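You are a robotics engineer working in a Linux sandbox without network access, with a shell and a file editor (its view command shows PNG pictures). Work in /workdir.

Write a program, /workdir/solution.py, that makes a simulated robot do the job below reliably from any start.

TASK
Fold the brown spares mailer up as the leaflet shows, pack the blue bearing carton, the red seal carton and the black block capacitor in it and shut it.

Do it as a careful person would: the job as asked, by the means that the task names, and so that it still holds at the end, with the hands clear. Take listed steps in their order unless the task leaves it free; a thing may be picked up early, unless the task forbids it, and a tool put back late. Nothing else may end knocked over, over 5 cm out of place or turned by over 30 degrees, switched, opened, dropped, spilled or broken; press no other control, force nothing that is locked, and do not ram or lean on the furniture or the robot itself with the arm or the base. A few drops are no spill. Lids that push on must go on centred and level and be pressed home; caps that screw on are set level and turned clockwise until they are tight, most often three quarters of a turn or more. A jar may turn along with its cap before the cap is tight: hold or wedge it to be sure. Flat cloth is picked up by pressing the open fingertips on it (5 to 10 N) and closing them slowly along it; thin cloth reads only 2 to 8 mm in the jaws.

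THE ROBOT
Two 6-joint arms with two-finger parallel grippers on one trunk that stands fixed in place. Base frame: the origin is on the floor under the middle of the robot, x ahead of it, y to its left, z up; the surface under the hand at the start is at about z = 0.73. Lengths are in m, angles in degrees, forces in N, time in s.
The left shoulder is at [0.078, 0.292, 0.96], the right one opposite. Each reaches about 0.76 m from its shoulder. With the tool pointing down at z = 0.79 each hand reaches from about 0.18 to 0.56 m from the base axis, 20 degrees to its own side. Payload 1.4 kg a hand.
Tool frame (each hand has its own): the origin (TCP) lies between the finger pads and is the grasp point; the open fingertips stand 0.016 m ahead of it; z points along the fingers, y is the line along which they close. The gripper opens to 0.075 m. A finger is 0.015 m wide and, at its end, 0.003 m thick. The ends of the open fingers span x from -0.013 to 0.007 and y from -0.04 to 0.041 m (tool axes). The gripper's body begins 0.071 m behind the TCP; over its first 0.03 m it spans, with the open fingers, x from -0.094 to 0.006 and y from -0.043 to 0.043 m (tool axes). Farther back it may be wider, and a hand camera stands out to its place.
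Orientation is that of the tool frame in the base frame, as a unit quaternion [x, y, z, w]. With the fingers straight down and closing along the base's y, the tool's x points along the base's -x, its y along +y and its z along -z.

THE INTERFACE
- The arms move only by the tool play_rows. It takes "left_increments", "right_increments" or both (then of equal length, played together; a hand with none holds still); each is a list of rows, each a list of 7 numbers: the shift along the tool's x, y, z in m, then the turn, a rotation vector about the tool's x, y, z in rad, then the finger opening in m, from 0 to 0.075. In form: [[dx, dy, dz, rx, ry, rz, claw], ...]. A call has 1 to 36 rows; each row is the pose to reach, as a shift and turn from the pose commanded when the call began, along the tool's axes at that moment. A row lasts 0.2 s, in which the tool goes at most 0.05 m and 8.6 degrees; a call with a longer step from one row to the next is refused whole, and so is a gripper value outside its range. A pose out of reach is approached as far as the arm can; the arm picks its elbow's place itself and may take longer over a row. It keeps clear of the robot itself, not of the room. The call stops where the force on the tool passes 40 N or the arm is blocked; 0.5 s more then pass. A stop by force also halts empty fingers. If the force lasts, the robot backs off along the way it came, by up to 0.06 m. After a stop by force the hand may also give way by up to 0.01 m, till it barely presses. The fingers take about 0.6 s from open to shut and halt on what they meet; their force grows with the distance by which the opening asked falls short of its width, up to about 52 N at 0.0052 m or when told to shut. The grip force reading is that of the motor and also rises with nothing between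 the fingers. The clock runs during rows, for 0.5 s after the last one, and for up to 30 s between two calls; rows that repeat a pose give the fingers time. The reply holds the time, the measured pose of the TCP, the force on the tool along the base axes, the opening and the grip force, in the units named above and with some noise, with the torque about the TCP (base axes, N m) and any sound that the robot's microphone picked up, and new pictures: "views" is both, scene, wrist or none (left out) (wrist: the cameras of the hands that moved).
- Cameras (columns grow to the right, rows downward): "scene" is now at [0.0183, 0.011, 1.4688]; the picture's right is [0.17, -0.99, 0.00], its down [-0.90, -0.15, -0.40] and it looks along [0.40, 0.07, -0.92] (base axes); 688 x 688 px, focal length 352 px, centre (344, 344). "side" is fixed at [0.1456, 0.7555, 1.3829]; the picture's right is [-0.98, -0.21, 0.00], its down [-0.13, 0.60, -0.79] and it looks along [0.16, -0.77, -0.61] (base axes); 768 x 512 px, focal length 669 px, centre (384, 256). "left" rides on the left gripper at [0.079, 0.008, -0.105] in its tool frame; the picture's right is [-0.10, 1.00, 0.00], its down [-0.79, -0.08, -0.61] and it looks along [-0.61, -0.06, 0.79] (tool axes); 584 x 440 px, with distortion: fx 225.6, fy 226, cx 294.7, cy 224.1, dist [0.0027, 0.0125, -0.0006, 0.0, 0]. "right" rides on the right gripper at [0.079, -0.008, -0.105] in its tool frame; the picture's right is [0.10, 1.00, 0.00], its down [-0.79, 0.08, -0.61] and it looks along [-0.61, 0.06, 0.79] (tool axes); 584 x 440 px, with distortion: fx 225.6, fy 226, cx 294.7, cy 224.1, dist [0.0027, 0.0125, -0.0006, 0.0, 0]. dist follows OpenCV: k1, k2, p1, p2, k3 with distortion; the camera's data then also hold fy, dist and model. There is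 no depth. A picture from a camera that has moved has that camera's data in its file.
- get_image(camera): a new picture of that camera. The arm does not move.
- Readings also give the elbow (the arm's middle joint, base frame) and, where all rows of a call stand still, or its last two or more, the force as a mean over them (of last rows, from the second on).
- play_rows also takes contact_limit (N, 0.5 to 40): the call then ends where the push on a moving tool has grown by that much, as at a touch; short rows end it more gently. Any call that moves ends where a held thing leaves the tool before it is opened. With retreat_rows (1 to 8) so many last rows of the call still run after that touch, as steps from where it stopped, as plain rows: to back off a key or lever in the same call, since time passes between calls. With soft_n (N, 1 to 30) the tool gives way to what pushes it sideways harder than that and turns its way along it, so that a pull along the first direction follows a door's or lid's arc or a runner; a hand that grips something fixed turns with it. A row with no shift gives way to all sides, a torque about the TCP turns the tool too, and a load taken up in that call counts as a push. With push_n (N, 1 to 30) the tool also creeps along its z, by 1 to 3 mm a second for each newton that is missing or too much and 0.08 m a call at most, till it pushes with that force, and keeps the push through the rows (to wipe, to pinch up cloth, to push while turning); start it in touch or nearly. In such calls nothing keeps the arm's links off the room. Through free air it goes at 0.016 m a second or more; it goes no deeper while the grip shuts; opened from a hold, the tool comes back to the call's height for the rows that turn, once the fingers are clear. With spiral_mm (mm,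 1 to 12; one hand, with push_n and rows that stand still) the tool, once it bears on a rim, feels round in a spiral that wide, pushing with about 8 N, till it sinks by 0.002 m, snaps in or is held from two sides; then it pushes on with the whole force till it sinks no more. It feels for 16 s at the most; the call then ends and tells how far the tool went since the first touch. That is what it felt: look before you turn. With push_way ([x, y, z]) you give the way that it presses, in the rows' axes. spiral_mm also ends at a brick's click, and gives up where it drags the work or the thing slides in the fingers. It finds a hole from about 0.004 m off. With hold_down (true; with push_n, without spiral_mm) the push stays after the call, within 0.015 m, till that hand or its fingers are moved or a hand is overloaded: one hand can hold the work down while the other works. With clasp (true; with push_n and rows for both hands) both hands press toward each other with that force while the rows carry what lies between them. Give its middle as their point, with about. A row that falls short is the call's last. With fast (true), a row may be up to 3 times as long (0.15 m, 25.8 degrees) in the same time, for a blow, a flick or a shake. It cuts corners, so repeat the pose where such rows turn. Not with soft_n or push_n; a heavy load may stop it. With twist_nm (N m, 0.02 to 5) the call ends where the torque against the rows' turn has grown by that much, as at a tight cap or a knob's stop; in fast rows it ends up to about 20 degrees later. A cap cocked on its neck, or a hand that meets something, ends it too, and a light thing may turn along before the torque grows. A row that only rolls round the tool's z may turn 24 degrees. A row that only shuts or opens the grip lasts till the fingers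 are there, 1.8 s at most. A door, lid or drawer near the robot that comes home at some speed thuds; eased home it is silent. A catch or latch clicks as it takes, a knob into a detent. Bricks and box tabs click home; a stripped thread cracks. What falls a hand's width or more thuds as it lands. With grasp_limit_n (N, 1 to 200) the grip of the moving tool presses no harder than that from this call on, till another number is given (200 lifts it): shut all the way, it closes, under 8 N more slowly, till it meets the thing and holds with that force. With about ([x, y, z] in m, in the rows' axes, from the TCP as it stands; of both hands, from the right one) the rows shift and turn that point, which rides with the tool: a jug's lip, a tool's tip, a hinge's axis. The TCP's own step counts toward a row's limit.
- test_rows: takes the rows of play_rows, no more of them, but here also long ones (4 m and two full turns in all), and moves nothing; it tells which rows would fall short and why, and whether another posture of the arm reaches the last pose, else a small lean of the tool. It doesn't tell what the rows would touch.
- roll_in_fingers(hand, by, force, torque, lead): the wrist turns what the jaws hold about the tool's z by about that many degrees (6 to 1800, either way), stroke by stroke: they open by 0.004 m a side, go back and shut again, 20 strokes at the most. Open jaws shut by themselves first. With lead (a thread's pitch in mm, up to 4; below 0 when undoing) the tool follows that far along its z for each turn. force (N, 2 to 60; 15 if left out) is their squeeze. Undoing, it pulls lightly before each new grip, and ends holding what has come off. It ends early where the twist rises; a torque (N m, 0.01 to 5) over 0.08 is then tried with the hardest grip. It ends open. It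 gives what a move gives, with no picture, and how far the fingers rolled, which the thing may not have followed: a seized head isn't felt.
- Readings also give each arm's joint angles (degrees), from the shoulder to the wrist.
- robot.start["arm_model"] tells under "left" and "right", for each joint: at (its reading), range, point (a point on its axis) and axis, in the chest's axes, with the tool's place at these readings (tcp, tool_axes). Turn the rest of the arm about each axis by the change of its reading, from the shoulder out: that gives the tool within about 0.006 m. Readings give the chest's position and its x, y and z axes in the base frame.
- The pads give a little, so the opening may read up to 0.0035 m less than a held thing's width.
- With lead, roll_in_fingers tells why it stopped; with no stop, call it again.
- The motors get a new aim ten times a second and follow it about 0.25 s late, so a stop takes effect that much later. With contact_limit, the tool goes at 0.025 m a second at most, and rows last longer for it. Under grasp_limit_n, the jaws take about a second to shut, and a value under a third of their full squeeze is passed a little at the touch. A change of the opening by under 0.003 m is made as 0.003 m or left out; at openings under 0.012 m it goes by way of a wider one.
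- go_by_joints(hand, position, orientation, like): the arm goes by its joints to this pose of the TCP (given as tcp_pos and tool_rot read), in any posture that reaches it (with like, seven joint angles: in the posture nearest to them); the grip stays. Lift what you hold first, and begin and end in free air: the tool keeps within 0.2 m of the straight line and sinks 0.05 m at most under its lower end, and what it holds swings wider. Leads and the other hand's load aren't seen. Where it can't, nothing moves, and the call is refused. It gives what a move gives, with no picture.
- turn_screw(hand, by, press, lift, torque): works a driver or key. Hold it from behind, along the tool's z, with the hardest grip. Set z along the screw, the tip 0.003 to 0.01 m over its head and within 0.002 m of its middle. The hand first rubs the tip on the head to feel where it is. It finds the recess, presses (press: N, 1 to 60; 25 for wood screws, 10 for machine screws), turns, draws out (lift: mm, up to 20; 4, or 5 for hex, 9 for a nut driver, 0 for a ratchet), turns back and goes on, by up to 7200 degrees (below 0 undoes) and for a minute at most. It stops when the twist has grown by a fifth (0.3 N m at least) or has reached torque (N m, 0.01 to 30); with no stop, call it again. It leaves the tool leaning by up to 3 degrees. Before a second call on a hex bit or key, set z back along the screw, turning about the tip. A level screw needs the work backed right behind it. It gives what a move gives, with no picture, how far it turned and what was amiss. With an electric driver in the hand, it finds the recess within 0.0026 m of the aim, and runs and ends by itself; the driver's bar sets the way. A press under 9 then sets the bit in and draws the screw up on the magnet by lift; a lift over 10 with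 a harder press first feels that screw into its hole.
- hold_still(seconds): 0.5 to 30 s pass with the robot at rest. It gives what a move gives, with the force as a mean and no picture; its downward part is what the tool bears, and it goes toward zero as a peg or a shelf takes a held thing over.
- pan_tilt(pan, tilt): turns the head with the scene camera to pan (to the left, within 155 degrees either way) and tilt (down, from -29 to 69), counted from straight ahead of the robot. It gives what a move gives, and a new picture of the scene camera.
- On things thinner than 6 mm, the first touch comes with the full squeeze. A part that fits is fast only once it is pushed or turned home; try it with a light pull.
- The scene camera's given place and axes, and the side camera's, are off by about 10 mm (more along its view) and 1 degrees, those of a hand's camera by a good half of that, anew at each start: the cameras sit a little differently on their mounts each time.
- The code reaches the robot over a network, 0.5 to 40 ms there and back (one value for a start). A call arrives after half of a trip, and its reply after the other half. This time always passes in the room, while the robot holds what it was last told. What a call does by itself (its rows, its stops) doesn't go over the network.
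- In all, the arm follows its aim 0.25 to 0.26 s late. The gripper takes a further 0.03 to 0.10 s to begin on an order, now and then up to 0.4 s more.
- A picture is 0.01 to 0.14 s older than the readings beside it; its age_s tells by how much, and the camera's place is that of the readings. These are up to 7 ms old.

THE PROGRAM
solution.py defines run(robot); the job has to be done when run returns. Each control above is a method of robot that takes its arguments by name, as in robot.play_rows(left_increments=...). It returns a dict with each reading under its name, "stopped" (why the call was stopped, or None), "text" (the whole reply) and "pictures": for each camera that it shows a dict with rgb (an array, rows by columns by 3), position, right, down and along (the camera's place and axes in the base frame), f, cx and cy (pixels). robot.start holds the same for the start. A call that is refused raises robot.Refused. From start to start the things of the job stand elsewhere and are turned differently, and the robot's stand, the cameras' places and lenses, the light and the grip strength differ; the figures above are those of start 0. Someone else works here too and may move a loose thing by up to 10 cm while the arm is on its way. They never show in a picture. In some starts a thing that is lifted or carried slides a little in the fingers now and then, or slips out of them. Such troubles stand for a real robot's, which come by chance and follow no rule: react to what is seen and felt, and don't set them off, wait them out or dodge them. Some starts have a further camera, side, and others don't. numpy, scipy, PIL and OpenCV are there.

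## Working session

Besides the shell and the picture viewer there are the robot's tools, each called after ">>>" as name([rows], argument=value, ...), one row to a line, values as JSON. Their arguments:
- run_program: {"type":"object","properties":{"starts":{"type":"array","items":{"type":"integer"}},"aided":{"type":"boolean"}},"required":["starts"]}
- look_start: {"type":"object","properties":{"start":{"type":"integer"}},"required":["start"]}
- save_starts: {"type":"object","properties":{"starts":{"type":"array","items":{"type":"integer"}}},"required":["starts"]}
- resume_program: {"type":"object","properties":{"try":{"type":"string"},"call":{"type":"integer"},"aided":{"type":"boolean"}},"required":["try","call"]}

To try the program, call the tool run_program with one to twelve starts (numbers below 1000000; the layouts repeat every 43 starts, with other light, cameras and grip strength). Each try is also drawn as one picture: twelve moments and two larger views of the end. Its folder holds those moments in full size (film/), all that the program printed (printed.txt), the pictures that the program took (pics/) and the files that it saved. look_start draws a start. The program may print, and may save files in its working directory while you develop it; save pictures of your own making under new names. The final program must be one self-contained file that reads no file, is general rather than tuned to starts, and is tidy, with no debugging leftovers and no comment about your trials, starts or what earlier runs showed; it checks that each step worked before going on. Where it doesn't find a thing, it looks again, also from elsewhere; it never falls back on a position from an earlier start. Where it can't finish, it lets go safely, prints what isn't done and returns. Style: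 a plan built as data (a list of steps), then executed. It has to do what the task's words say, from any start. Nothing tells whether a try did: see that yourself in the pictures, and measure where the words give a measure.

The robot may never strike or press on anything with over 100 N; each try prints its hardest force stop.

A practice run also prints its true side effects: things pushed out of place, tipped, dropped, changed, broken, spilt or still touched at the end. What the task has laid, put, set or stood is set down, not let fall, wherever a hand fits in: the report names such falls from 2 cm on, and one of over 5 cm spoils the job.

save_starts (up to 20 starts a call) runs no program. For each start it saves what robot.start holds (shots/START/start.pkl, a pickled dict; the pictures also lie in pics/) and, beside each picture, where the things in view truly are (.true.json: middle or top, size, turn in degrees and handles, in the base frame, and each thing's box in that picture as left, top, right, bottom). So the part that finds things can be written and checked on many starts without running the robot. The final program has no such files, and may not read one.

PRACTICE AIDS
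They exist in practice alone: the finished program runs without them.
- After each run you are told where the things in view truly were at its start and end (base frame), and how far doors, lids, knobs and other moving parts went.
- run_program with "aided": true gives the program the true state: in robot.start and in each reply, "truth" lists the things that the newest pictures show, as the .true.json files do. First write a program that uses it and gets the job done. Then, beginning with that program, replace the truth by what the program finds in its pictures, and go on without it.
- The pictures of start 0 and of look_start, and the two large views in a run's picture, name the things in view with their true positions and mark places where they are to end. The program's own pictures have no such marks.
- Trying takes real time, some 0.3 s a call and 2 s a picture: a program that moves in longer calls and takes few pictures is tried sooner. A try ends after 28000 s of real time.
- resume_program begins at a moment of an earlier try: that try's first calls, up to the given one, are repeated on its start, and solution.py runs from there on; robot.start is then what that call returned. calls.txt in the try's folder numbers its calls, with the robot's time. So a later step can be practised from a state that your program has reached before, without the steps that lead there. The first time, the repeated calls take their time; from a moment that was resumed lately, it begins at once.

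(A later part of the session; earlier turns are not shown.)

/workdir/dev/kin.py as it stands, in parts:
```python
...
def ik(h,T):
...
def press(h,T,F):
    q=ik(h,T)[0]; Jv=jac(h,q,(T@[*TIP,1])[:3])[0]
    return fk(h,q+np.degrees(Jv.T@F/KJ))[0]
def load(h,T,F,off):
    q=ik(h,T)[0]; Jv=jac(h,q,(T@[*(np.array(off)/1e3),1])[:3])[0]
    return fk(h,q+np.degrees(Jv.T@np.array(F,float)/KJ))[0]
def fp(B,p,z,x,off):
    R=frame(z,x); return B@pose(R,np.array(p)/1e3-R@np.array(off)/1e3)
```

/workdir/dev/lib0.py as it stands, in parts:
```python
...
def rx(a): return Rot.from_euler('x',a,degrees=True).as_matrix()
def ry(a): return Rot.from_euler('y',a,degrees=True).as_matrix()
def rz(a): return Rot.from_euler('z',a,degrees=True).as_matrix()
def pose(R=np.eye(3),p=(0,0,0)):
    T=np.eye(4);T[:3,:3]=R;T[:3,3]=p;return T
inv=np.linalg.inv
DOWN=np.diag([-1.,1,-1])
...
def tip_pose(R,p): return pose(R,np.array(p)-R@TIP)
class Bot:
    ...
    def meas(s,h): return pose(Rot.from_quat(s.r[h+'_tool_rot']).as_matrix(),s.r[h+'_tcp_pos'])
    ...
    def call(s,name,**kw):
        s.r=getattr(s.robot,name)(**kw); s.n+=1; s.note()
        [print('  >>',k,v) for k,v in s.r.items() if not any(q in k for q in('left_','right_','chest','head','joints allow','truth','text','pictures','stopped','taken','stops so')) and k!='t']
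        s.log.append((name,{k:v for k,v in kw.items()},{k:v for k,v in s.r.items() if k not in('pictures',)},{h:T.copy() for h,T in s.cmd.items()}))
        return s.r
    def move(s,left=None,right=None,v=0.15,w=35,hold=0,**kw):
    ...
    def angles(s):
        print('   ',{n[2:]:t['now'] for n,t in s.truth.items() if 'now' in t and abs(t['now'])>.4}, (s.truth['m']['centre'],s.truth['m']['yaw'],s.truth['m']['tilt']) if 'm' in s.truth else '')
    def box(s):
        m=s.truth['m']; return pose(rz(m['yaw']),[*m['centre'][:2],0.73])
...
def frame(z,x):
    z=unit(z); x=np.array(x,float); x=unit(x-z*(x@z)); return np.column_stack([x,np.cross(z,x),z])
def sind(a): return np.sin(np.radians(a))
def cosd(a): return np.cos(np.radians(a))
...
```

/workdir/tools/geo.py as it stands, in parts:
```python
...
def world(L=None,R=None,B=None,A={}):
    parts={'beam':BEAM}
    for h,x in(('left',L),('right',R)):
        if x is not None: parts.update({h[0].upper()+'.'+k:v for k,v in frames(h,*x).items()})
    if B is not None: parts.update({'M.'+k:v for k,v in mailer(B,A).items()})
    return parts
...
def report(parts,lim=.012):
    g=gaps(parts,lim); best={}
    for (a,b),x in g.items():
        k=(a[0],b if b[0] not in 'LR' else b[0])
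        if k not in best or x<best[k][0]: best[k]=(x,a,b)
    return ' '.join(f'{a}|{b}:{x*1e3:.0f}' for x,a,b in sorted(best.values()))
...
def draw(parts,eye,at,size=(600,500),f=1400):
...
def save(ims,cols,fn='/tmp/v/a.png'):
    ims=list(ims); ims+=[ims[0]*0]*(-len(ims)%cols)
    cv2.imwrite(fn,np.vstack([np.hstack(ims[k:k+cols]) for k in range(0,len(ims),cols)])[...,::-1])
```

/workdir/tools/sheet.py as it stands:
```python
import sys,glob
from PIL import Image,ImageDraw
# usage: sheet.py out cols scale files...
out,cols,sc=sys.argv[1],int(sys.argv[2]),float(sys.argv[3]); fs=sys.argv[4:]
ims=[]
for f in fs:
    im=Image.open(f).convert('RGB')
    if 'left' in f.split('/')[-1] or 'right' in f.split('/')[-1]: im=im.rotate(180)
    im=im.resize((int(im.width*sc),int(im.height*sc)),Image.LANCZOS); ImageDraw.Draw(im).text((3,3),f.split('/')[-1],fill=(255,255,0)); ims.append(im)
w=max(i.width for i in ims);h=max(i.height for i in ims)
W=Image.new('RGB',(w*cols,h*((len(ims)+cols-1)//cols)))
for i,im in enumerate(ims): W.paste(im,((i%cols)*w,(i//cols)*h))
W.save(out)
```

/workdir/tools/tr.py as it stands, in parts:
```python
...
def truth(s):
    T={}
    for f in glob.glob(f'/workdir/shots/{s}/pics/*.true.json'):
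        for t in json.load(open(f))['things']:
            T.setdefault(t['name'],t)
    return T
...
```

```bash
cd /workdir && cat > /tmp/t.py <<'EOF'
exec(open('/workdir/tools/geo.py').read())
ims=[]
def Rb(lean,tilt,side):
    # camera outward; lean about the closing line, then tilt about the box x
    return rx(tilt)@ry(side*lean)@frame((0,0,-1),(side,0,0))
for bx in (.38,.44):
  B=pose(rz(-90),(bx,0,.73))
  for tl in (2,-10):
    R_=Rb(20,tl,-1); L=fp(B,(-58,-44,3),R_[:,2],R_[:,0],(0,37.5,16))
    for a,t,y,z in ((10,35,-108,1.5),(30,35,-97,17),(55,35,-70,22),(75,15,-63,30),(90,0,-56,30),(115,-25,-43,30)):
        R_=Rb(20,t,1); R=fp(B,(66,y,z),R_[:,2],R_[:,0],(0,12.5,16))
        W=world((L,.075),(R,.025),B,{'f':a})
        print(bx,tl,a,ik('left',L)[0].round(),ik('right',R)[0].round(),report(W,.015))
        if bx==.38 and tl==2 and a in(10,90): ims+=[draw(W,np.array([1.3,-.5,1.3]),[.36,0,.82],(768,512),1300)]
save(ims,2)
EOF
python /tmp/t.py
```

```text
0.38 2 10 [ 44.  29. 127.   8.  77. -45.] [ 62.  27. 153. -36. 108. -41.] R.body|beam:-7 L.fm3|R.fm3:-6 L.fp0|M.base:-2 R.fp0|M.f:1 L.fm0|M.f:6 R.fp0|M.efr:13
0.38 2 30 [ 44.  29. 127.   8.  77. -45.] [ 59.  22. 152. -31. 107. -43.] L.fp0|M.base:-2 L.plate|R.fm3:-2 L.fm1|M.f:0 R.fp0|M.f:0 R.fp0|M.efr:11 R.body|beam:11
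0.38 2 55 [ 44.  29. 127.   8.  77. -45.] [ 54.  23. 149. -29. 104. -47.] L.fm3|R.fp3:-6 L.fp0|M.base:-2 R.fp1|M.f:2 R.fp1|M.efr:5 L.fp0|M.f:6
0.38 2 75 [ 44.  29. 127.   8.  77. -45.] [ 44.  21. 133.   1.  86. -48.] L.fp0|M.base:-2 L.plate|R.fp3:0 R.fp1|M.f:2 R.fp1|M.efr:6 L.fp0|M.f:6
0.38 2 90 [ 44.  29. 127.   8.  77. -45.] [ 38.  29. 118.  21.  74. -51.] L.fp0|M.base:-2 L.plate|R.fp3:3 R.fp1|M.f:3 L.fp2|M.f:4 L.fp2|M.efl:5 R.fp1|M.efr:6
0.38 2 115 [ 44.  29. 127.   8.  77. -45.] [ 30.  51.  85.  56.  60. -58.] L.fp0|M.f:-11 L.fp0|M.base:-2 R.fp1|M.f:3 L.fp2|M.efl:5 R.fp1|M.efr:6 L.fp3|R.fp3:10 R.fm0|M.base:13
0.38 -10 10 [ 39.  34. 116.  25.  68. -48.] [ 62.  27. 153. -36. 108. -41.] R.body|beam:-7 L.fp0|M.base:-3 L.fp0|M.f:0 R.fp0|M.f:1 L.fm3|R.plate:1 R.fp0|M.efr:13
0.38 -10 30 [ 39.  34. 116.  25.  68. -48.] [ 59.  22. 152. -31. 107. -43.] L.fm3|R.fm3:-5 L.fp0|M.base:-3 R.fp0|M.f:0 L.fp0|M.f:7 R.fp0|M.efr:11 R.body|beam:11
0.38 -10 55 [ 39.  34. 116.  25.  68. -48.] [ 54.  23. 149. -29. 104. -47.] L.fm3|R.fm3:-5 L.fp0|M.base:-3 R.fp1|M.f:2 R.fp1|M.efr:5 L.fp0|M.f:6
0.38 -10 75 [ 39.  34. 116.  25.  68. -48.] [ 44.  21. 133.   1.  86. -48.] L.fm3|R.fp3:-4 L.fp0|M.base:-3 R.fp1|M.f:2 L.fp0|M.f:6 R.fp1|M.efr:6
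0.38 -10 90 [ 39.  34. 116.  25.  68. -48.] [ 38.  29. 118.  21.  74. -51.] L.fp0|M.base:-3 L.plate|R.fp3:-0 R.fp1|M.f:3 L.fp0|M.f:6 R.fp1|M.efr:6
0.38 -10 115 [ 39.  34. 116.  25.  68. -48.] [ 30.  51.  85.  56.  60. -58.] L.fp1|M.f:-11 L.fp0|M.base:-3 L.plate|R.fp3:2 R.fp1|M.f:3 L.fp2|M.efl:4 R.fp1|M.efr:6 R.fm0|M.base:13
0.44 2 10 [ 37.  36. 114.  16.  75. -51.] [ 51.  30. 146. -34. 101. -50.] L.fm3|R.fm3:-6 L.fp0|M.base:-2 R.fp0|M.f:1 L.fm0|M.f:6 R.fp0|M.efr:13
0.44 2 30 [ 37.  36. 114.  16.  75. -51.] [ 49.  26. 144. -29. 100. -51.] L.fp0|M.base:-2 L.plate|R.fm3:-2 L.fm1|M.f:0 R.fp0|M.f:0 R.fp0|M.efr:11
0.44 2 55 [ 37.  36. 114.  16.  75. -51.] [ 45.  27. 140. -26.  98. -54.] L.fm3|R.fp3:-6 L.fp0|M.base:-2 R.fp1|M.f:2 R.fp1|M.efr:5 L.fp0|M.f:6
0.44 2 75 [ 37.  36. 114.  16.  75. -51.] [ 37.  29. 121.   7.  83. -54.] L.fp0|M.base:-2 L.bump|R.plate:0 R.fp1|M.f:2 R.fp1|M.efr:6 L.fp0|M.f:6
0.44 2 90 [ 37.  36. 114.  16.  75. -51.] [ 32.  38. 103.  29.  73. -56.] L.fp0|M.base:-2 L.plate|R.fp3:3 R.fp1|M.f:3 L.fp2|M.f:4 L.fp2|M.efl:5 R.fp1|M.efr:6
0.44 2 115 [ 37.  36. 114.  16.  75. -51.] [ 27.  63.  59.  71.  61. -62.] L.fp0|M.f:-11 L.fp0|M.base:-2 R.fp1|M.f:3 L.fp2|M.efl:5 R.fp1|M.efr:6 L.fp3|R.fp3:10 R.fm0|M.base:13
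0.44 -10 10 [ 34.  42. 100.  34.  68. -54.] [ 51.  30. 146. -34. 101. -50.] L.fp0|M.base:-3 L.fm0|M.f:0 R.fp0|M.f:1 L.fm3|R.plate:1 R.fp0|M.efr:13
0.44 -10 30 [ 34.  42. 100.  34.  68. -54.] [ 49.  26. 144. -29. 100. -51.] L.fm3|R.fm3:-5 L.fp0|M.base:-3 R.fp0|M.f:0 L.fp0|M.f:7 R.fp0|M.efr:11
0.44 -10 55 [ 34.  42. 100.  34.  68. -54.] [ 45.  27. 140. -26.  98. -54.] L.fm3|R.fm3:-5 L.fp0|M.base:-3 R.fp1|M.f:2 R.fp1|M.efr:5 L.fp0|M.f:6
0.44 -10 75 [ 34.  42. 100.  34.  68. -54.] [ 37.  29. 121.   7.  83. -54.] L.fm3|R.fp3:-4 L.fp0|M.base:-3 R.fp1|M.f:2 L.fp0|M.f:6 R.fp1|M.efr:6
0.44 -10 90 [ 34.  42. 100.  34.  68. -54.] [ 32.  38. 103.  29.  73. -56.] L.fp0|M.base:-3 L.plate|R.fp3:-0 R.fp1|M.f:3 L.fp0|M.f:6 R.fp1|M.efr:6
0.44 -10 115 [ 34.  42. 100.  34.  68. -54.] [ 27.  63.  59.  71.  61. -62.] L.fp1|M.f:-11 L.fp0|M.base:-3 L.plate|R.fp3:0 R.fp1|M.f:3 L.fp2|M.efl:4 R.fp1|M.efr:6 R.fm0|M.base:13
```

View /tmp/v/a.png

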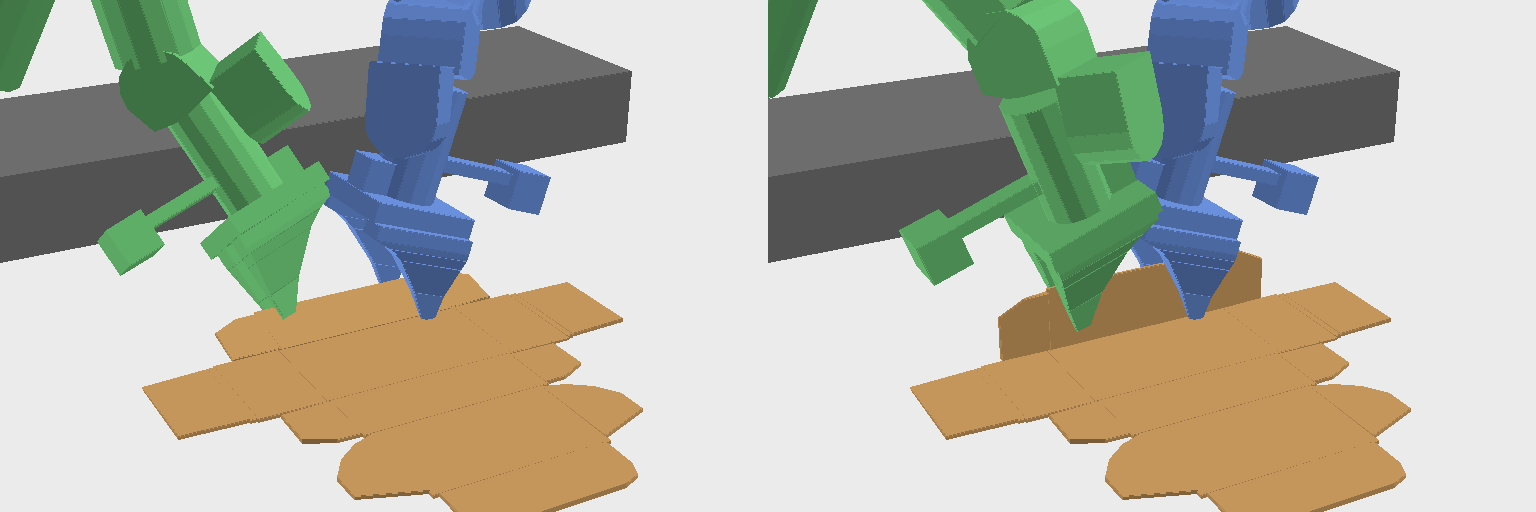

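```bash
cd /workdir && cat > dev/e9.py <<'EOF'
def Rb(lean,tilt,side): return rx(tilt)@ry(side*lean)@frame((0,0,-1),(side,0,0))
def at(B,p,R,off): return B@pose(R,np.array(p)/1e3-R@np.array(off)/1e3)
def run(robot):
    b=Bot(robot); B=b.box()
    def fw(): return b.truth.get('m front wall',{}).get('now')
    def mf(h): return np.round(B[:3,:3].T@b.r.get(h+'_mean force',b.r[h+'_force']),1)
    def pt(h,s): return ((inv(B)@b.meas(h)@[.0065,s*b.r[h+'_opening']/2,.016,1])[:3]*1e3).round(1)
    def st(*a): print(*a,'wall',fw(),'O',pt('left',-1),'I',pt('left',1),'F',mf('left'),'op',b.r['left_opening'],b.r['left_finger_force'])
    b.move(left=(tip_pose(DOWN,[.3,.25,.9]),0.075),right=(tip_pose(DOWN,[.3,-.25,.9]),0.025),views='scene')
    X=-76; mid=(6.5,0,16); Rl=lambda t:Rb(22,t,-1)
    def U(a,t,r=48,d=0): return at(B,(78,-51.6-r*cosd(a)-(1.5+d)*sind(a),1.5+r*sind(a)-(1.5+d)*cosd(a)),Rb(28,t,1),(0,12.5,16))
    Ur=lambda y,z:at(B,(78,y,z),Rb(28,30,1),(6.5,12.5,16))
    b.move(left=[at(B,(X,-81,40),Rl(2.3),mid),at(B,(X,-81,8),Rl(2.3),mid)],right=[Ur(-135,60),Ur(-130,15)])
    b.move(left=load('left',at(B,(X,-81,0),Rl(2.3),mid),(0,0,-18),mid),v=.03,hold=3,views='both'); st('down')
    M=b.meas('left'); I0=pt('left',1)
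    b.move(left=load('left',M,(0,0,-20),(6.5,18,16)),v=.03,hold=2); st('shift')
    b.move(left=(None,0.0),hold=6,grasp_limit_n=9); st('squeeze')
    RM=B[:3,:3].T@M[:3,:3]
    def I(t,op): off=(6.5,op/2,16); return load('left',at(B,pt('left',1)*[1,1,0]+[0,0,I0[2]],rx(-t)@RM,off),(0,0,-18),off)
    for t in (1,4,8):
        b.move(left=I(t,b.r['left_opening']*1e3),w=15,hold=3,views='both' if t==8 else 'scene'); st(t)
    if fw()<5: b.save(); return
    B=b.box()
    b.move(right=[Ur(-124,3),Ur(-124,1),Ur(-110,1)],v=.03,hold=2,views='both'); print('under',pt('right',1),mf('right'),fw())
    Fa=lambda T,a,N=2,F=3:press('right',T,B[:3,:3]@[0,N*cosd(a)+F*sind(a),F*cosd(a)-N*sind(a)])
    b.move(right=Fa(U(18,30,57),18,3,2),v=.03,hold=2,views='both'); print('lift',pt('right',1),mf('right'),fw())
    b.move(left=(I(4,75),.075),grasp_limit_n=200,hold=2,views='scene'); st('open')
    for a,r in ((30,55),(45,48),(60,45)):
        b.move(right=[Fa(U(a-8,30,r+3),a-8),Fa(U(a,30,r),a)],v=.04,hold=3,views='both'); o=[a,fw(),mf('right')]
        b.move(right=U(max(a-28,12),30,r+5),v=.04,hold=3,views='scene'); print(*o,'|',fw(),mf('right'))
    b.move(right=Fa(U(65,25,45),65),v=.04,hold=1,views='scene'); st('held')
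    def P(a,F=8): return load('left',at(B,(X,-51.6,3),Rl(90-a),mid),(0,0,-F),mid)
    b.move(left=(P(80,10),0.03),v=.03,hold=1); b.move(right=[(U(65,25,50),.06),U(65,25,90),Ur(-120,150)],views='scene'); st('R away')
    b.move(left=(None,0.0),hold=3,views='both'); st('pinch')
    for a in (90,105,120,135):
        b.move(left=[(P(a),0.0)],hold=3,views='both'); st(a)
        b.move(left=P(a-25),hold=3,views='scene'); st(' back'); b.move(left=(pose(p=(0,0,.012))@b.cmd['left'],.04),hold=3,views='scene'); print('  rest',fw())
        b.move(left=(None,0.),hold=3)
    b.move(left=(None,.05),hold=3); b.call('hold_still',seconds=10); b.call('get_image',camera='scene'); print('later',fw()); b.angles()
    b.save()
EOF
cat dev/lib0.py dev/kin.py dev/e9.py > solution.py
```

```text
(no output)
```

>>> run_program(starts=[29], aided=true)

```text
start 29: the program ran to its end; ended at 90 s after 40 calls; force stops 1, the hardest at 47 N; side effects: none; picture: runs/021_start29/film.png
truly, at the start (base frame, m): brown spares mailer middle [0.42, -0.002, 0.731], turned -89.0 degrees; blue bearing carton middle [0.528, 0.243, 0.738], turned 72.0 degrees; brown spares mailer inside top [0.424, -0.002, 0.733], turned -89.0 degrees; red seal carton middle [0.53, 0.33, 0.74], turned -118.0 degrees; black block capacitor middle [0.648, -0.285, 0.739], turned 131.0 degrees; brown spares mailer right front ear middle [0.341, -0.116, 0.731], turned to -0.0 degrees (shut 90.0, open 0.0); brown spares mailer right wall top middle [0.424, -0.161, 0.731], turned to -0.0 degrees (shut 90.0, open 0.0); brown spares mailer right outer wall middle [0.423, -0.127, 0.731], turned to -0.0 degrees (shut 90.0, open 0.0); brown spares mailer right inner wall middle [0.425, -0.195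, 0.731], turned to -0.0 degrees (shut 90.0, open 0.0); brown spares mailer right back ear middle [0.504, -0.112, 0.731], turned to 0.0 degrees (shut 90.0, open 0.0); brown spares mailer front wall middle [0.337, -0.004, 0.731], turned to 0.0 degrees (shut 90.0, open 0.0); brown spares mailer back wall middle [0.503, 0.001, 0.731], turned to -0.0 degrees (shut 90.0, open 0.0); brown spares mailer right lid wing middle [0.587, -0.102, 0.731], turned to 0.0 degrees (shut 90.0, open 0.0); large former block middle [0.42, 0.49, 0.736], turned -8.0 degrees; brown spares mailer left front ear middle [0.335, 0.109, 0.731], turned to -0.0 degrees (shut 90.0, open 0.0); brown spares mailer lid middle [0.584, 0.003, 0.731], turned to -0.0 degrees (shut 90.0, open 0.0)
truly, at the end (base frame, m): brown spares mailer middle [0.438, 0.0, 0.732], turned -92.0 degrees; blue bearing carton middle [0.528, 0.243, 0.738], turned 72.0 degrees; brown spares mailer inside top [0.442, 0.0, 0.733], turned -92.0 degrees; red seal carton middle [0.53, 0.33, 0.74], turned -118.0 degrees; black block capacitor middle [0.648, -0.285, 0.739], turned 131.0 degrees; brown spares mailer left front ear middle [0.361, 0.116, 0.732], turned to 0.0 degrees (shut 90.0, open 0.0); brown spares mailer front wall middle [0.356, 0.003, 0.732], turned to 0.0 degrees (shut 90.0, open 0.0); brown spares mailer left outer wall middle [0.443, 0.125, 0.732], turned to 0.0 degrees (shut 90.0, open 0.0); brown spares mailer left wall top middle [0.444, 0.16, 0.732], turned to 0.0 degrees (shut 90.0, open 0.0); brown spares mailer left inner wall middle [0.446, 0.194, 0.732], turned to 0.0 degrees (shut 90.0, open 0.0); brown spares mailer left back ear middle [0.524, 0.11, 0.732], turned to 0.0 degrees (shut 90.0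, open 0.0); brown spares mailer back wall middle [0.521, -0.003, 0.732], turned to -0.0 degrees (shut 90.0, open 0.0); brown spares mailer right front ear middle [0.353, -0.109, 0.732], turned to 0.0 degrees (shut 90.0, open 0.0); brown spares mailer right outer wall middle [0.434, -0.125, 0.732], turned to -0.0 degrees (shut 90.0, open 0.0); brown spares mailer right wall top middle [0.432, -0.16, 0.732], turned to 0.0 degrees (shut 90.0, open 0.0); brown spares mailer right back ear middle [0.516, -0.115, 0.732], turned to 0.0 degrees (shut 90.0, open 0.0)
truly, parts that move: brown spares mailer right front ear turns from 90 (shut) to 0 (open) degrees: -0 at the start, -0 to -0 on the way, 0 at the end; brown spares mailer right wall top turns from 90 (shut) to 0 (open) degrees: -0 at the start, -0 to -0 on the way, 0 at the end; brown spares mailer right outer wall turns from 90 (shut) to 0 (open) degrees: -0 at the start, -0 to -0 on the way, -0 at the end; brown spares mailer right inner wall turns from 90 (shut) to 0 (open) degrees: -0 at the start, -0 to -0 on the way, 0 at the end; brown spares mailer right back ear turns from 90 (shut) to 0 (open) degrees: 0 at the start, 0 to 0 on the way, 0 at the end; brown spares mailer front wall turns from 90 (shut) to 0 (open) degrees: 0 at the start, 0 to 7.2 on the way, 0 at the end; brown spares mailer back wall turns from 90 (shut) to 0 (open) degrees: -0 at the start, -0 to -0 on the way, -0 at the end; brown spares mailer right lid wing turns from 90 (shut) to 0 (open) degrees: 0 at the start, 0 to 0 on the way, 0 at the end
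down wall -0.0 O [ -83.1 -126.    -1.5] I [-83.5 -51.1  -0.8] F [-1.5  1.8 20.4] op 0.0749 0.0
shift wall 0.0 O [ -84.1 -127.9   -2. ] I [-84.9 -53.3  -1.7] F [-0.5  3.6 18.1] op 0.0746 0.2
squeeze wall 0.0 O [ -84.  -122.1   -1.7] I [-84.8 -60.7  -1.6] F [-0.5  0.3 19.2] op 0.0614 8.2
1 wall 0.1 O [ -85.3 -121.8   -1.5] I [-86.3 -60.4  -1.8] F [ 0.1 -0.5 17.6] op 0.0614 7.6
4 wall 3.0 O [ -85.4 -121.4    1.8] I [-86.5 -60.1  -1.5] F [ 0.1 -1.8 16.1] op 0.0614 7.1
8 wall 6.9 O [ -85.2 -120.9    6.6] I [-86.3 -59.9  -0.7] F [ 0.4 -1.9 16.1] op 0.0614 6.9
STOP stopped in row 7 (right hand): the force on the tool passed its limit at 47 N (the readings are from after the stop); the commanded pose is now the measured one []
under [  78.6 -124.1    3.7] [ 3.9 -7.3 12.8] 7.2
lift [ 81.5 -92.   21.6] [-0.3 -0.1 -0.6] 0.0
open wall 0.0 O [ -84.4 -148.8    3.2] I [-85.9 -74.3   0.1] F [-0.8  1.1  6.8] op 0.0746 0.0
30 0.0 [-0.2 -0.  -0.5] | 0.0 [0.4 0.1 0.9]
45 0.0 [ 0.   0.  -0.3] | 0.0 [0.1 0.1 0.9]
60 0.0 [ 0.2  0.1 -0.2] | 0.0 [0.2 0.  0.6]
held wall 0.0 O [ -84.4 -148.8    3.2] I [-86.  -74.3   0.1] F [-0.7  1.2  5.4] op 0.0746 0.7
R away wall -0.0 O [-74.  -68.8   2.6] I [-74.4 -38.8   7.7] F [ 0.6 -0.3  0.2] op 0.0304 0.1
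pinch wall -0.0 O [-74.5 -54.2   4.6] I [-74.5 -54.2   4.6] F [-0.  -0.1 -0.2] op 0.0 38.2
90 wall -0.0 O [-71.1 -45.3   8.4] I [-71.1 -45.3   8.4] F [-0.2 -0.6  0.6] op 0.0 38.2
 back wall -0.0 O [-73.2 -55.6   1.3] I [-73.2 -55.6   1.3] F [-0.1  0.2  0.2] op 0.0 38.3
  rest -0.0
105 wall -0.0 O [-68.7 -37.1   7.4] I [-68.7 -37.1   7.4] F [-0.5 -0.9  0.4] op 0.0 41.5
 back wall -0.0 O [-72.2 -51.8   6.8] I [-72.2 -51.8   6.8] F [-0.   0.  -0.3] op 0.0 41.7
  rest -0.0
120 wall 0.0 O [-67.2 -32.4   5.2] I [-67.2 -32.4   5.2] F [-0.7 -0.6  2.6] op 0.0 41.5
 back wall 0.0 O [-69.8 -43.8   7.5] I [-69.8 -43.8   7.5] F [ 0.5  0.6 -0.5] op 0.0 41.6
  rest 0.0
135 wall 0.0 O [-66.  -33.7   7.1] I [-66.  -33.7   7.1] F [-0.9  0.6  7. ] op 0.0 41.5
 back wall 0.0 O [-67.3 -35.2   6.5] I [-67.3 -35.2   6.5] F [ 0.1 -0.1 -0.4] op 0.0 41.0
  rest 0.0
later 0.0
    {} ([0.438, 0.0, 0.732], -92.0, 0)
```

```bash
cd /workdir && python - <<'EOF'
s=open('dev/e9.py').read()
s=s.replace("b.move(left=load('left',at(B,(X,-81,0),Rl(2.3),mid),(0,0,-18),mid),v=.03,hold=3,views='both'); st('down')",
"b.move(left=[at(B,(X,-80,0),Rl(2.3),mid),load('left',at(B,(X,-80,-1),Rl(2.3),mid),(0,0,-18),mid)],right=[Ur(-130,8),Ur(-130,0)],v=.02,hold=3,views='both'); st('down'); print('R',pt('right',1),mf('right')); zr=pt('right',1)[2]; b.move(right=Ur(-130,zr+2))")
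s=s.replace("for t in (1,4,8):","for t in (1,5,9.5):").replace("t==8","t>8")
s=s.replace("[Ur(-124,3),Ur(-124,1),Ur(-110,1)]","[Ur(-124,zr+2.5),Ur(-109,zr+2.5)]")
s=s.replace("    b.move(left=(I(4,75)","    if fw()<13: b.save(); return\n    b.move(left=(I(4,75)")
open('dev/e9.py','w').write(s)
EOF
cat dev/lib0.py dev/kin.py dev/e9.py > solution.py
```

```text
(no output)
```

>>> run_program(starts=[29], aided=true)

```text
start 29: the program ran to its end; ended at 26 s after 11 calls; force stops 0; side effects: pk mailer is still touched; pk mailer front is still touched; picture: runs/022_start29/film.png
truly, at the start (base frame, m): brown spares mailer middle [0.42, -0.002, 0.731], turned -89.0 degrees; blue bearing carton middle [0.528, 0.243, 0.738], turned 72.0 degrees; brown spares mailer inside top [0.424, -0.002, 0.733], turned -89.0 degrees; red seal carton middle [0.53, 0.33, 0.74], turned -118.0 degrees; black block capacitor middle [0.648, -0.285, 0.739], turned 131.0 degrees; brown spares mailer right front ear middle [0.341, -0.116, 0.731], turned to -0.0 degrees (shut 90.0, open 0.0); brown spares mailer right wall top middle [0.424, -0.161, 0.731], turned to -0.0 degrees (shut 90.0, open 0.0); brown spares mailer right outer wall middle [0.423, -0.127, 0.731], turned to -0.0 degrees (shut 90.0, open 0.0); brown spares mailer right inner wall middle [0.425, -0.195, 0.731], turned to -0.0 degrees (shut 90.0, open 0.0); brown spares mailer right back ear middle [0.504, -0.112, 0.731], turned to 0.0 degrees (shut 90.0, open 0.0); brown spares mailer front wall middle [0.337, -0.004, 0.731], turned to 0.0 degrees (shut 90.0, open 0.0); brown spares mailer back wall middle [0.503, 0.001, 0.731], turned to -0.0 degrees (shut 90.0, open 0.0); brown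 spares mailer right lid wing middle [0.587, -0.102, 0.731], turned to 0.0 degrees (shut 90.0, open 0.0); large former block middle [0.42, 0.49, 0.736], turned -8.0 degrees; brown spares mailer left front ear middle [0.335, 0.109, 0.731], turned to -0.0 degrees (shut 90.0, open 0.0); brown spares mailer lid middle [0.584, 0.003, 0.731], turned to -0.0 degrees (shut 90.0, open 0.0)
truly, at the end (base frame, m): brown spares mailer middle [0.421, 0.0, 0.735], turned -87.0 degrees; blue bearing carton middle [0.528, 0.243, 0.738], turned 72.0 degrees; brown spares mailer inside top [0.425, 0.0, 0.736], turned -87.0 degrees; red seal carton middle [0.53, 0.33, 0.74], turned -118.0 degrees; black block capacitor middle [0.648, -0.285, 0.739], turned 131.0 degrees; brown spares mailer right front ear middle [0.345, -0.117, 0.743], turned to 0.0 degrees (shut 90.0, open 0.0); brown spares mailer left front ear middle [0.334, 0.108, 0.736], turned to 1.1 degrees (shut 90.0, open 0.0); brown spares mailer front wall middle [0.338, -0.004, 0.739], turned to 8.8 degrees (shut 90.0, open 0.0); brown spares mailer left outer wall middle [0.414, 0.124, 0.731], turned to 2.0 degrees (shut 90.0, open 0.0); brown spares mailer right outer wall middle [0.427, -0.125, 0.739], turned to 0.0 degrees (shut 90.0, open 0.0); brown spares mailer left wall top middle [0.413, 0.159, 0.732], turned to -0.0 degrees (shut 90.0, open 0.0); brown spares mailer right wall top middle [0.429, -0.16, 0.74], turned to -0.0 degrees (shut 90.0, open 0.0); brown spares mailer left inner wall middle [0.411, 0.193, 0.732], turned to -0.0 degrees (shut 90.0, open 0.0); brown spares mailer right inner wall middle [0.43, -0.194, 0.741], turned to -0.0 degrees (shut 90.0, open 0.0); brown spares mailer left back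 ear middle [0.496, 0.116, 0.732], turned to 1.8 degrees (shut 90.0, open 0.0); brown spares mailer back wall middle [0.504, 0.004, 0.735], turned to 0.0 degrees (shut 90.0, open 0.0)
truly, parts that move: brown spares mailer right front ear turns from 90 (shut) to 0 (open) degrees: -0 at the start, -0 to -0 on the way, 0 at the end; brown spares mailer right wall top turns from 90 (shut) to 0 (open) degrees: -0 at the start, -0 to -0 on the way, -0 at the end; brown spares mailer right outer wall turns from 90 (shut) to 0 (open) degrees: -0 at the start, -0 to -0 on the way, 0 at the end; brown spares mailer right inner wall turns from 90 (shut) to 0 (open) degrees: -0 at the start, -0 to -0 on the way, -0 at the end; brown spares mailer right back ear turns from 90 (shut) to 0 (open) degrees: 0 at the start, 0 to 0 on the way, 0 at the end; brown spares mailer front wall turns from 90 (shut) to 0 (open) degrees: 0 at the start, 0 to 8.8 on the way, 8.8 at the end; brown spares mailer back wall turns from 90 (shut) to 0 (open) degrees: -0 at the start, -0 to -0 on the way, 0 at the end; brown spares mailer right lid wing turns from 90 (shut) to 0 (open) degrees: 0 at the start, 0 to 0 on the way, 0 at the end
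down wall 0.0 O [ -77.7 -119.2   -2.2] I [-78.3 -44.6  -0.5] F [-1.9  2.2 22. ] op 0.0746 0.0
R [  78.5 -129.8    3. ] [  8.8 -15.9  30.1]
shift wall 0.0 O [ -78.8 -122.    -2.6] I [-80.4 -47.5  -2.3] F [-1.3  3.6 20.7] op 0.0746 0.1
squeeze wall 0.0 O [ -78.3 -120.2   -2.3] I [-79.5 -50.2  -2.5] F [-1.6  0.1 22.8] op 0.07 6.3
1 wall 0.0 O [ -78.3 -120.5   -1.5] I [-79.3 -53.8  -1.8] F [ 0.3  0.4 15.7] op 0.0667 6.3
5 wall 3.2 O [ -79.4 -119.3    2.3] I [-80.8 -52.7  -1.6] F [-0.3 -1.6 16.7] op 0.0667 6.3
9.5 wall 8.6 O [ -79.3 -118.2    8.5] I [-80.6 -52.1  -0.9] F [-0.1 -2.1 18.2] op 0.0667 5.2
under [  78.7 -111.1    4.8] [ 0.2 -1.1  0.7] 8.6
lift [  82.5 -106.4   13.7] [-1.  -2.5 -3.7] 8.8
```

```bash
cd /workdir && ls runs/022_start29/pics/*.png | tr '\n' ' '; f=$(ls runs/022_start29/pics/*_{left,right}.png | grep -v 000); python tools/sheet.py /tmp/v/a.png 3 0.9 $f
```

```text
runs/022_start29/pics/000_left.png runs/022_start29/pics/000_right.png runs/022_start29/pics/000_scene.png runs/022_start29/pics/000_side.png runs/022_start29/pics/001_scene.png runs/022_start29/pics/003_left.png runs/022_start29/pics/003_right.png runs/022_start29/pics/003_scene.png runs/022_start29/pics/008_scene.png runs/022_start29/pics/009_scene.png runs/022_start29/pics/010_left.png runs/022_start29/pics/010_scene.png runs/022_start29/pics/011_right.png runs/022_start29/pics/011_scene.png runs/022_start29/pics/012_right.png runs/022_start29/pics/012_scene.png 
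```

View /tmp/v/a.png

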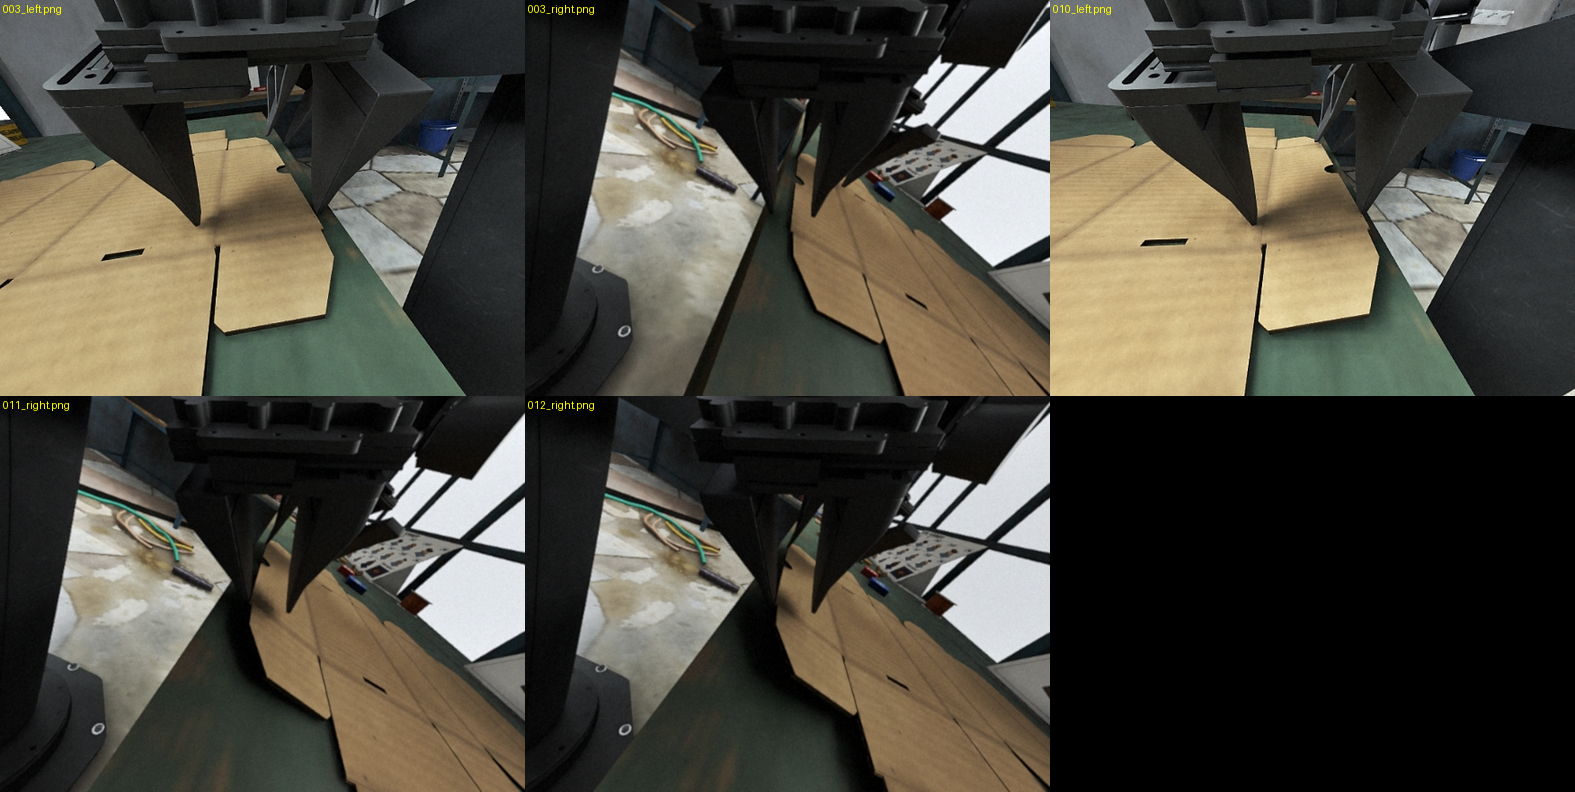

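```bash
cd /workdir && cat runs/022_start29/calls.txt; cat >> dev/lib0.py <<'EOF'
def resumed(robot,run,n):
    b=Bot(robot); log=pickle.load(open(f'/workdir/runs/{run}/log.pkl','rb'))[0][:n]; b.cmd=log[-1][3]; b.log=log; b.n=n
    for name,kw,r,c in log:
        for h in b.claw:
            if h+'_increments' in kw: b.claw[h]=kw[h+'_increments'][-1][6]
        if 'truth' in r: b.truth={t['name'].replace('brown spares mailer','m'):t for t in r['truth']}
    return b
EOF
python - <<'EOF'
s=open('dev/e9.py').read()
a=s.index("    b.move(left=(tip_pose"); c=s.index("    X=-76"); d=s.index("    b.move(left=[at(B,(X,-81,40)"); e=s.index("    Fa=lambda")
s=s[:a]+s[c:d]+s[e:]
s=s.replace("b=Bot(robot)","b=resumed(robot,'022_start29',10)")
s=s.replace("    b.move(right=Fa(U(18,30,57),18,3,2)","""    b.move(right=Fa(U(10,30,58,-3),10,3,1),v=.03,hold=2,views='scene'); print('bear',pt('right',1),mf('right'),fw())
    off=(6.5,37.5,16); I=lambda p:load('left',at(B,p,Rl(-8),off),(0,0,-26),off)
    b.move(left=(I(pt('left',1)+[0,0,-1]),.075),grasp_limit_n=200,hold=2,views='scene'); st('open')
    b.move(right=Fa(U(18,30,57,-3),18,3,2)""")
s=s.replace("    b.move(left=(I(4,75),.075),grasp_limit_n=200,hold=2,views='scene'); st('open')\n","")
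s=s.replace("o=[a,fw(),mf('right')]","o=[a,fw(),mf('right'),b.truth['m']['tilt']]")
s=s.replace("    b.move(right=Fa(U(65,25,45),65)","    if fw()<13: b.save(); return\n    b.move(right=Fa(U(65,25,45),65)")
open('dev/e10.py','w').write(s)
EOF
cat dev/lib0.py dev/kin.py dev/e10.py > solution.py
```

```text
1 2.4 s play_rows
2 6.4 s play_rows
3 9.3 s play_rows
4 10.1 s play_rows
5 11.5 s play_rows
6 18.2 s play_rows
7 19.6 s play_rows
8 20.9 s play_rows
9 22.5 s play_rows
10 24.3 s play_rows
11 26.3 s play_rows
```

>>> resume_program(try="022_start29", call=10, aided=true)

```text
start 29: the program ran to its end; ended at 28 s after 3 calls; force stops 0; side effects: pk mailer is still touched; picture: runs/023_start29/film.png
truly, at the start (base frame, m): brown spares mailer middle [0.42, -0.002, 0.731], turned -89.0 degrees; blue bearing carton middle [0.528, 0.243, 0.738], turned 72.0 degrees; brown spares mailer inside top [0.424, -0.002, 0.733], turned -89.0 degrees; red seal carton middle [0.53, 0.33, 0.74], turned -118.0 degrees; black block capacitor middle [0.648, -0.285, 0.739], turned 131.0 degrees; brown spares mailer right front ear middle [0.341, -0.116, 0.731], turned to -0.0 degrees (shut 90.0, open 0.0); brown spares mailer right wall top middle [0.424, -0.161, 0.731], turned to -0.0 degrees (shut 90.0, open 0.0); brown spares mailer right outer wall middle [0.423, -0.127, 0.731], turned to -0.0 degrees (shut 90.0, open 0.0); brown spares mailer right inner wall middle [0.425, -0.195, 0.731], turned to -0.0 degrees (shut 90.0, open 0.0); brown spares mailer right back ear middle [0.504, -0.112, 0.731], turned to 0.0 degrees (shut 90.0, open 0.0); brown spares mailer front wall middle [0.337, -0.004, 0.731], turned to 0.0 degrees (shut 90.0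, open 0.0); brown spares mailer back wall middle [0.503, 0.001, 0.731], turned to -0.0 degrees (shut 90.0, open 0.0); brown spares mailer right lid wing middle [0.587, -0.102, 0.731], turned to 0.0 degrees (shut 90.0, open 0.0); large former block middle [0.42, 0.49, 0.736], turned -8.0 degrees; brown spares mailer left front ear middle [0.335, 0.109, 0.731], turned to -0.0 degrees (shut 90.0, open 0.0); brown spares mailer lid middle [0.584, 0.003, 0.731], turned to -0.0 degrees (shut 90.0, open 0.0)
truly, at the end (base frame, m): brown spares mailer middle [0.423, 0.001, 0.732], turned -86.0 degrees; blue bearing carton middle [0.528, 0.243, 0.738], turned 72.0 degrees; brown spares mailer inside top [0.427, 0.001, 0.733], turned -86.0 degrees; red seal carton middle [0.53, 0.33, 0.74], turned -118.0 degrees; black block capacitor middle [0.648, -0.285, 0.739], turned 131.0 degrees; brown spares mailer left front ear middle [0.334, 0.107, 0.732], turned to 0.0 degrees (shut 90.0, open 0.0); brown spares mailer right front ear middle [0.35, -0.118, 0.732], turned to -0.0 degrees (shut 90.0, open 0.0); brown spares mailer front wall middle [0.341, -0.006, 0.732], turned to 0.2 degrees (shut 90.0, open 0.0); brown spares mailer left outer wall middle [0.414, 0.125, 0.732], turned to 0.5 degrees (shut 90.0, open 0.0); brown spares mailer right outer wall middle [0.432, -0.124, 0.732], turned to 0.2 degrees (shut 90.0, open 0.0); brown spares mailer left wall top middle [0.411, 0.16, 0.732], turned to 0.0 degrees (shut 90.0, open 0.0); brown spares mailer right wall top middle [0.435, -0.159, 0.732], turned to -0.1 degrees (shut 90.0, open 0.0); brown spares mailer left inner wall middle [0.409, 0.194, 0.732], turned to 0.0 degrees (shut 90.0, open 0.0); brown spares mailer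 right inner wall middle [0.437, -0.193, 0.732], turned to -0.0 degrees (shut 90.0, open 0.0); brown spares mailer left back ear middle [0.496, 0.119, 0.732], turned to 0.6 degrees (shut 90.0, open 0.0); brown spares mailer back wall middle [0.506, 0.007, 0.732], turned to -0.0 degrees (shut 90.0, open 0.0)
truly, parts that move: brown spares mailer right front ear turns from 90 (shut) to 0 (open) degrees: -0 at the start, -0 to -0 on the way, -0 at the end; brown spares mailer right wall top turns from 90 (shut) to 0 (open) degrees: -0 at the start, -0.1 to -0 on the way, -0.1 at the end; brown spares mailer right outer wall turns from 90 (shut) to 0 (open) degrees: -0 at the start, -0 to 0.2 on the way, 0.2 at the end; brown spares mailer right inner wall turns from 90 (shut) to 0 (open) degrees: -0 at the start, -0 to -0 on the way, -0 at the end; brown spares mailer right back ear turns from 90 (shut) to 0 (open) degrees: 0 at the start, 0 to 0 on the way, 0 at the end; brown spares mailer front wall turns from 90 (shut) to 0 (open) degrees: 0 at the start, 0 to 8.7 on the way, 0.2 at the end; brown spares mailer back wall turns from 90 (shut) to 0 (open) degrees: -0 at the start, -0 to -0 on the way, -0 at the end; brown spares mailer right lid wing turns from 90 (shut) to 0 (open) degrees: 0 at the start, 0 to 0 on the way, 0 at the end
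bear [  83.3 -109.     9.9] [-1.6 -1.4 -3. ] 8.7
open wall 7.6 O [ -82.6 -124.7    8.2] I [-82.9 -51.4  -2.9] F [-1.1 -0.9 25.3] op 0.0742 0.1
lift [ 82.6 -95.3  24.6] [-0.1  0.3 -0.6] 0.2
```

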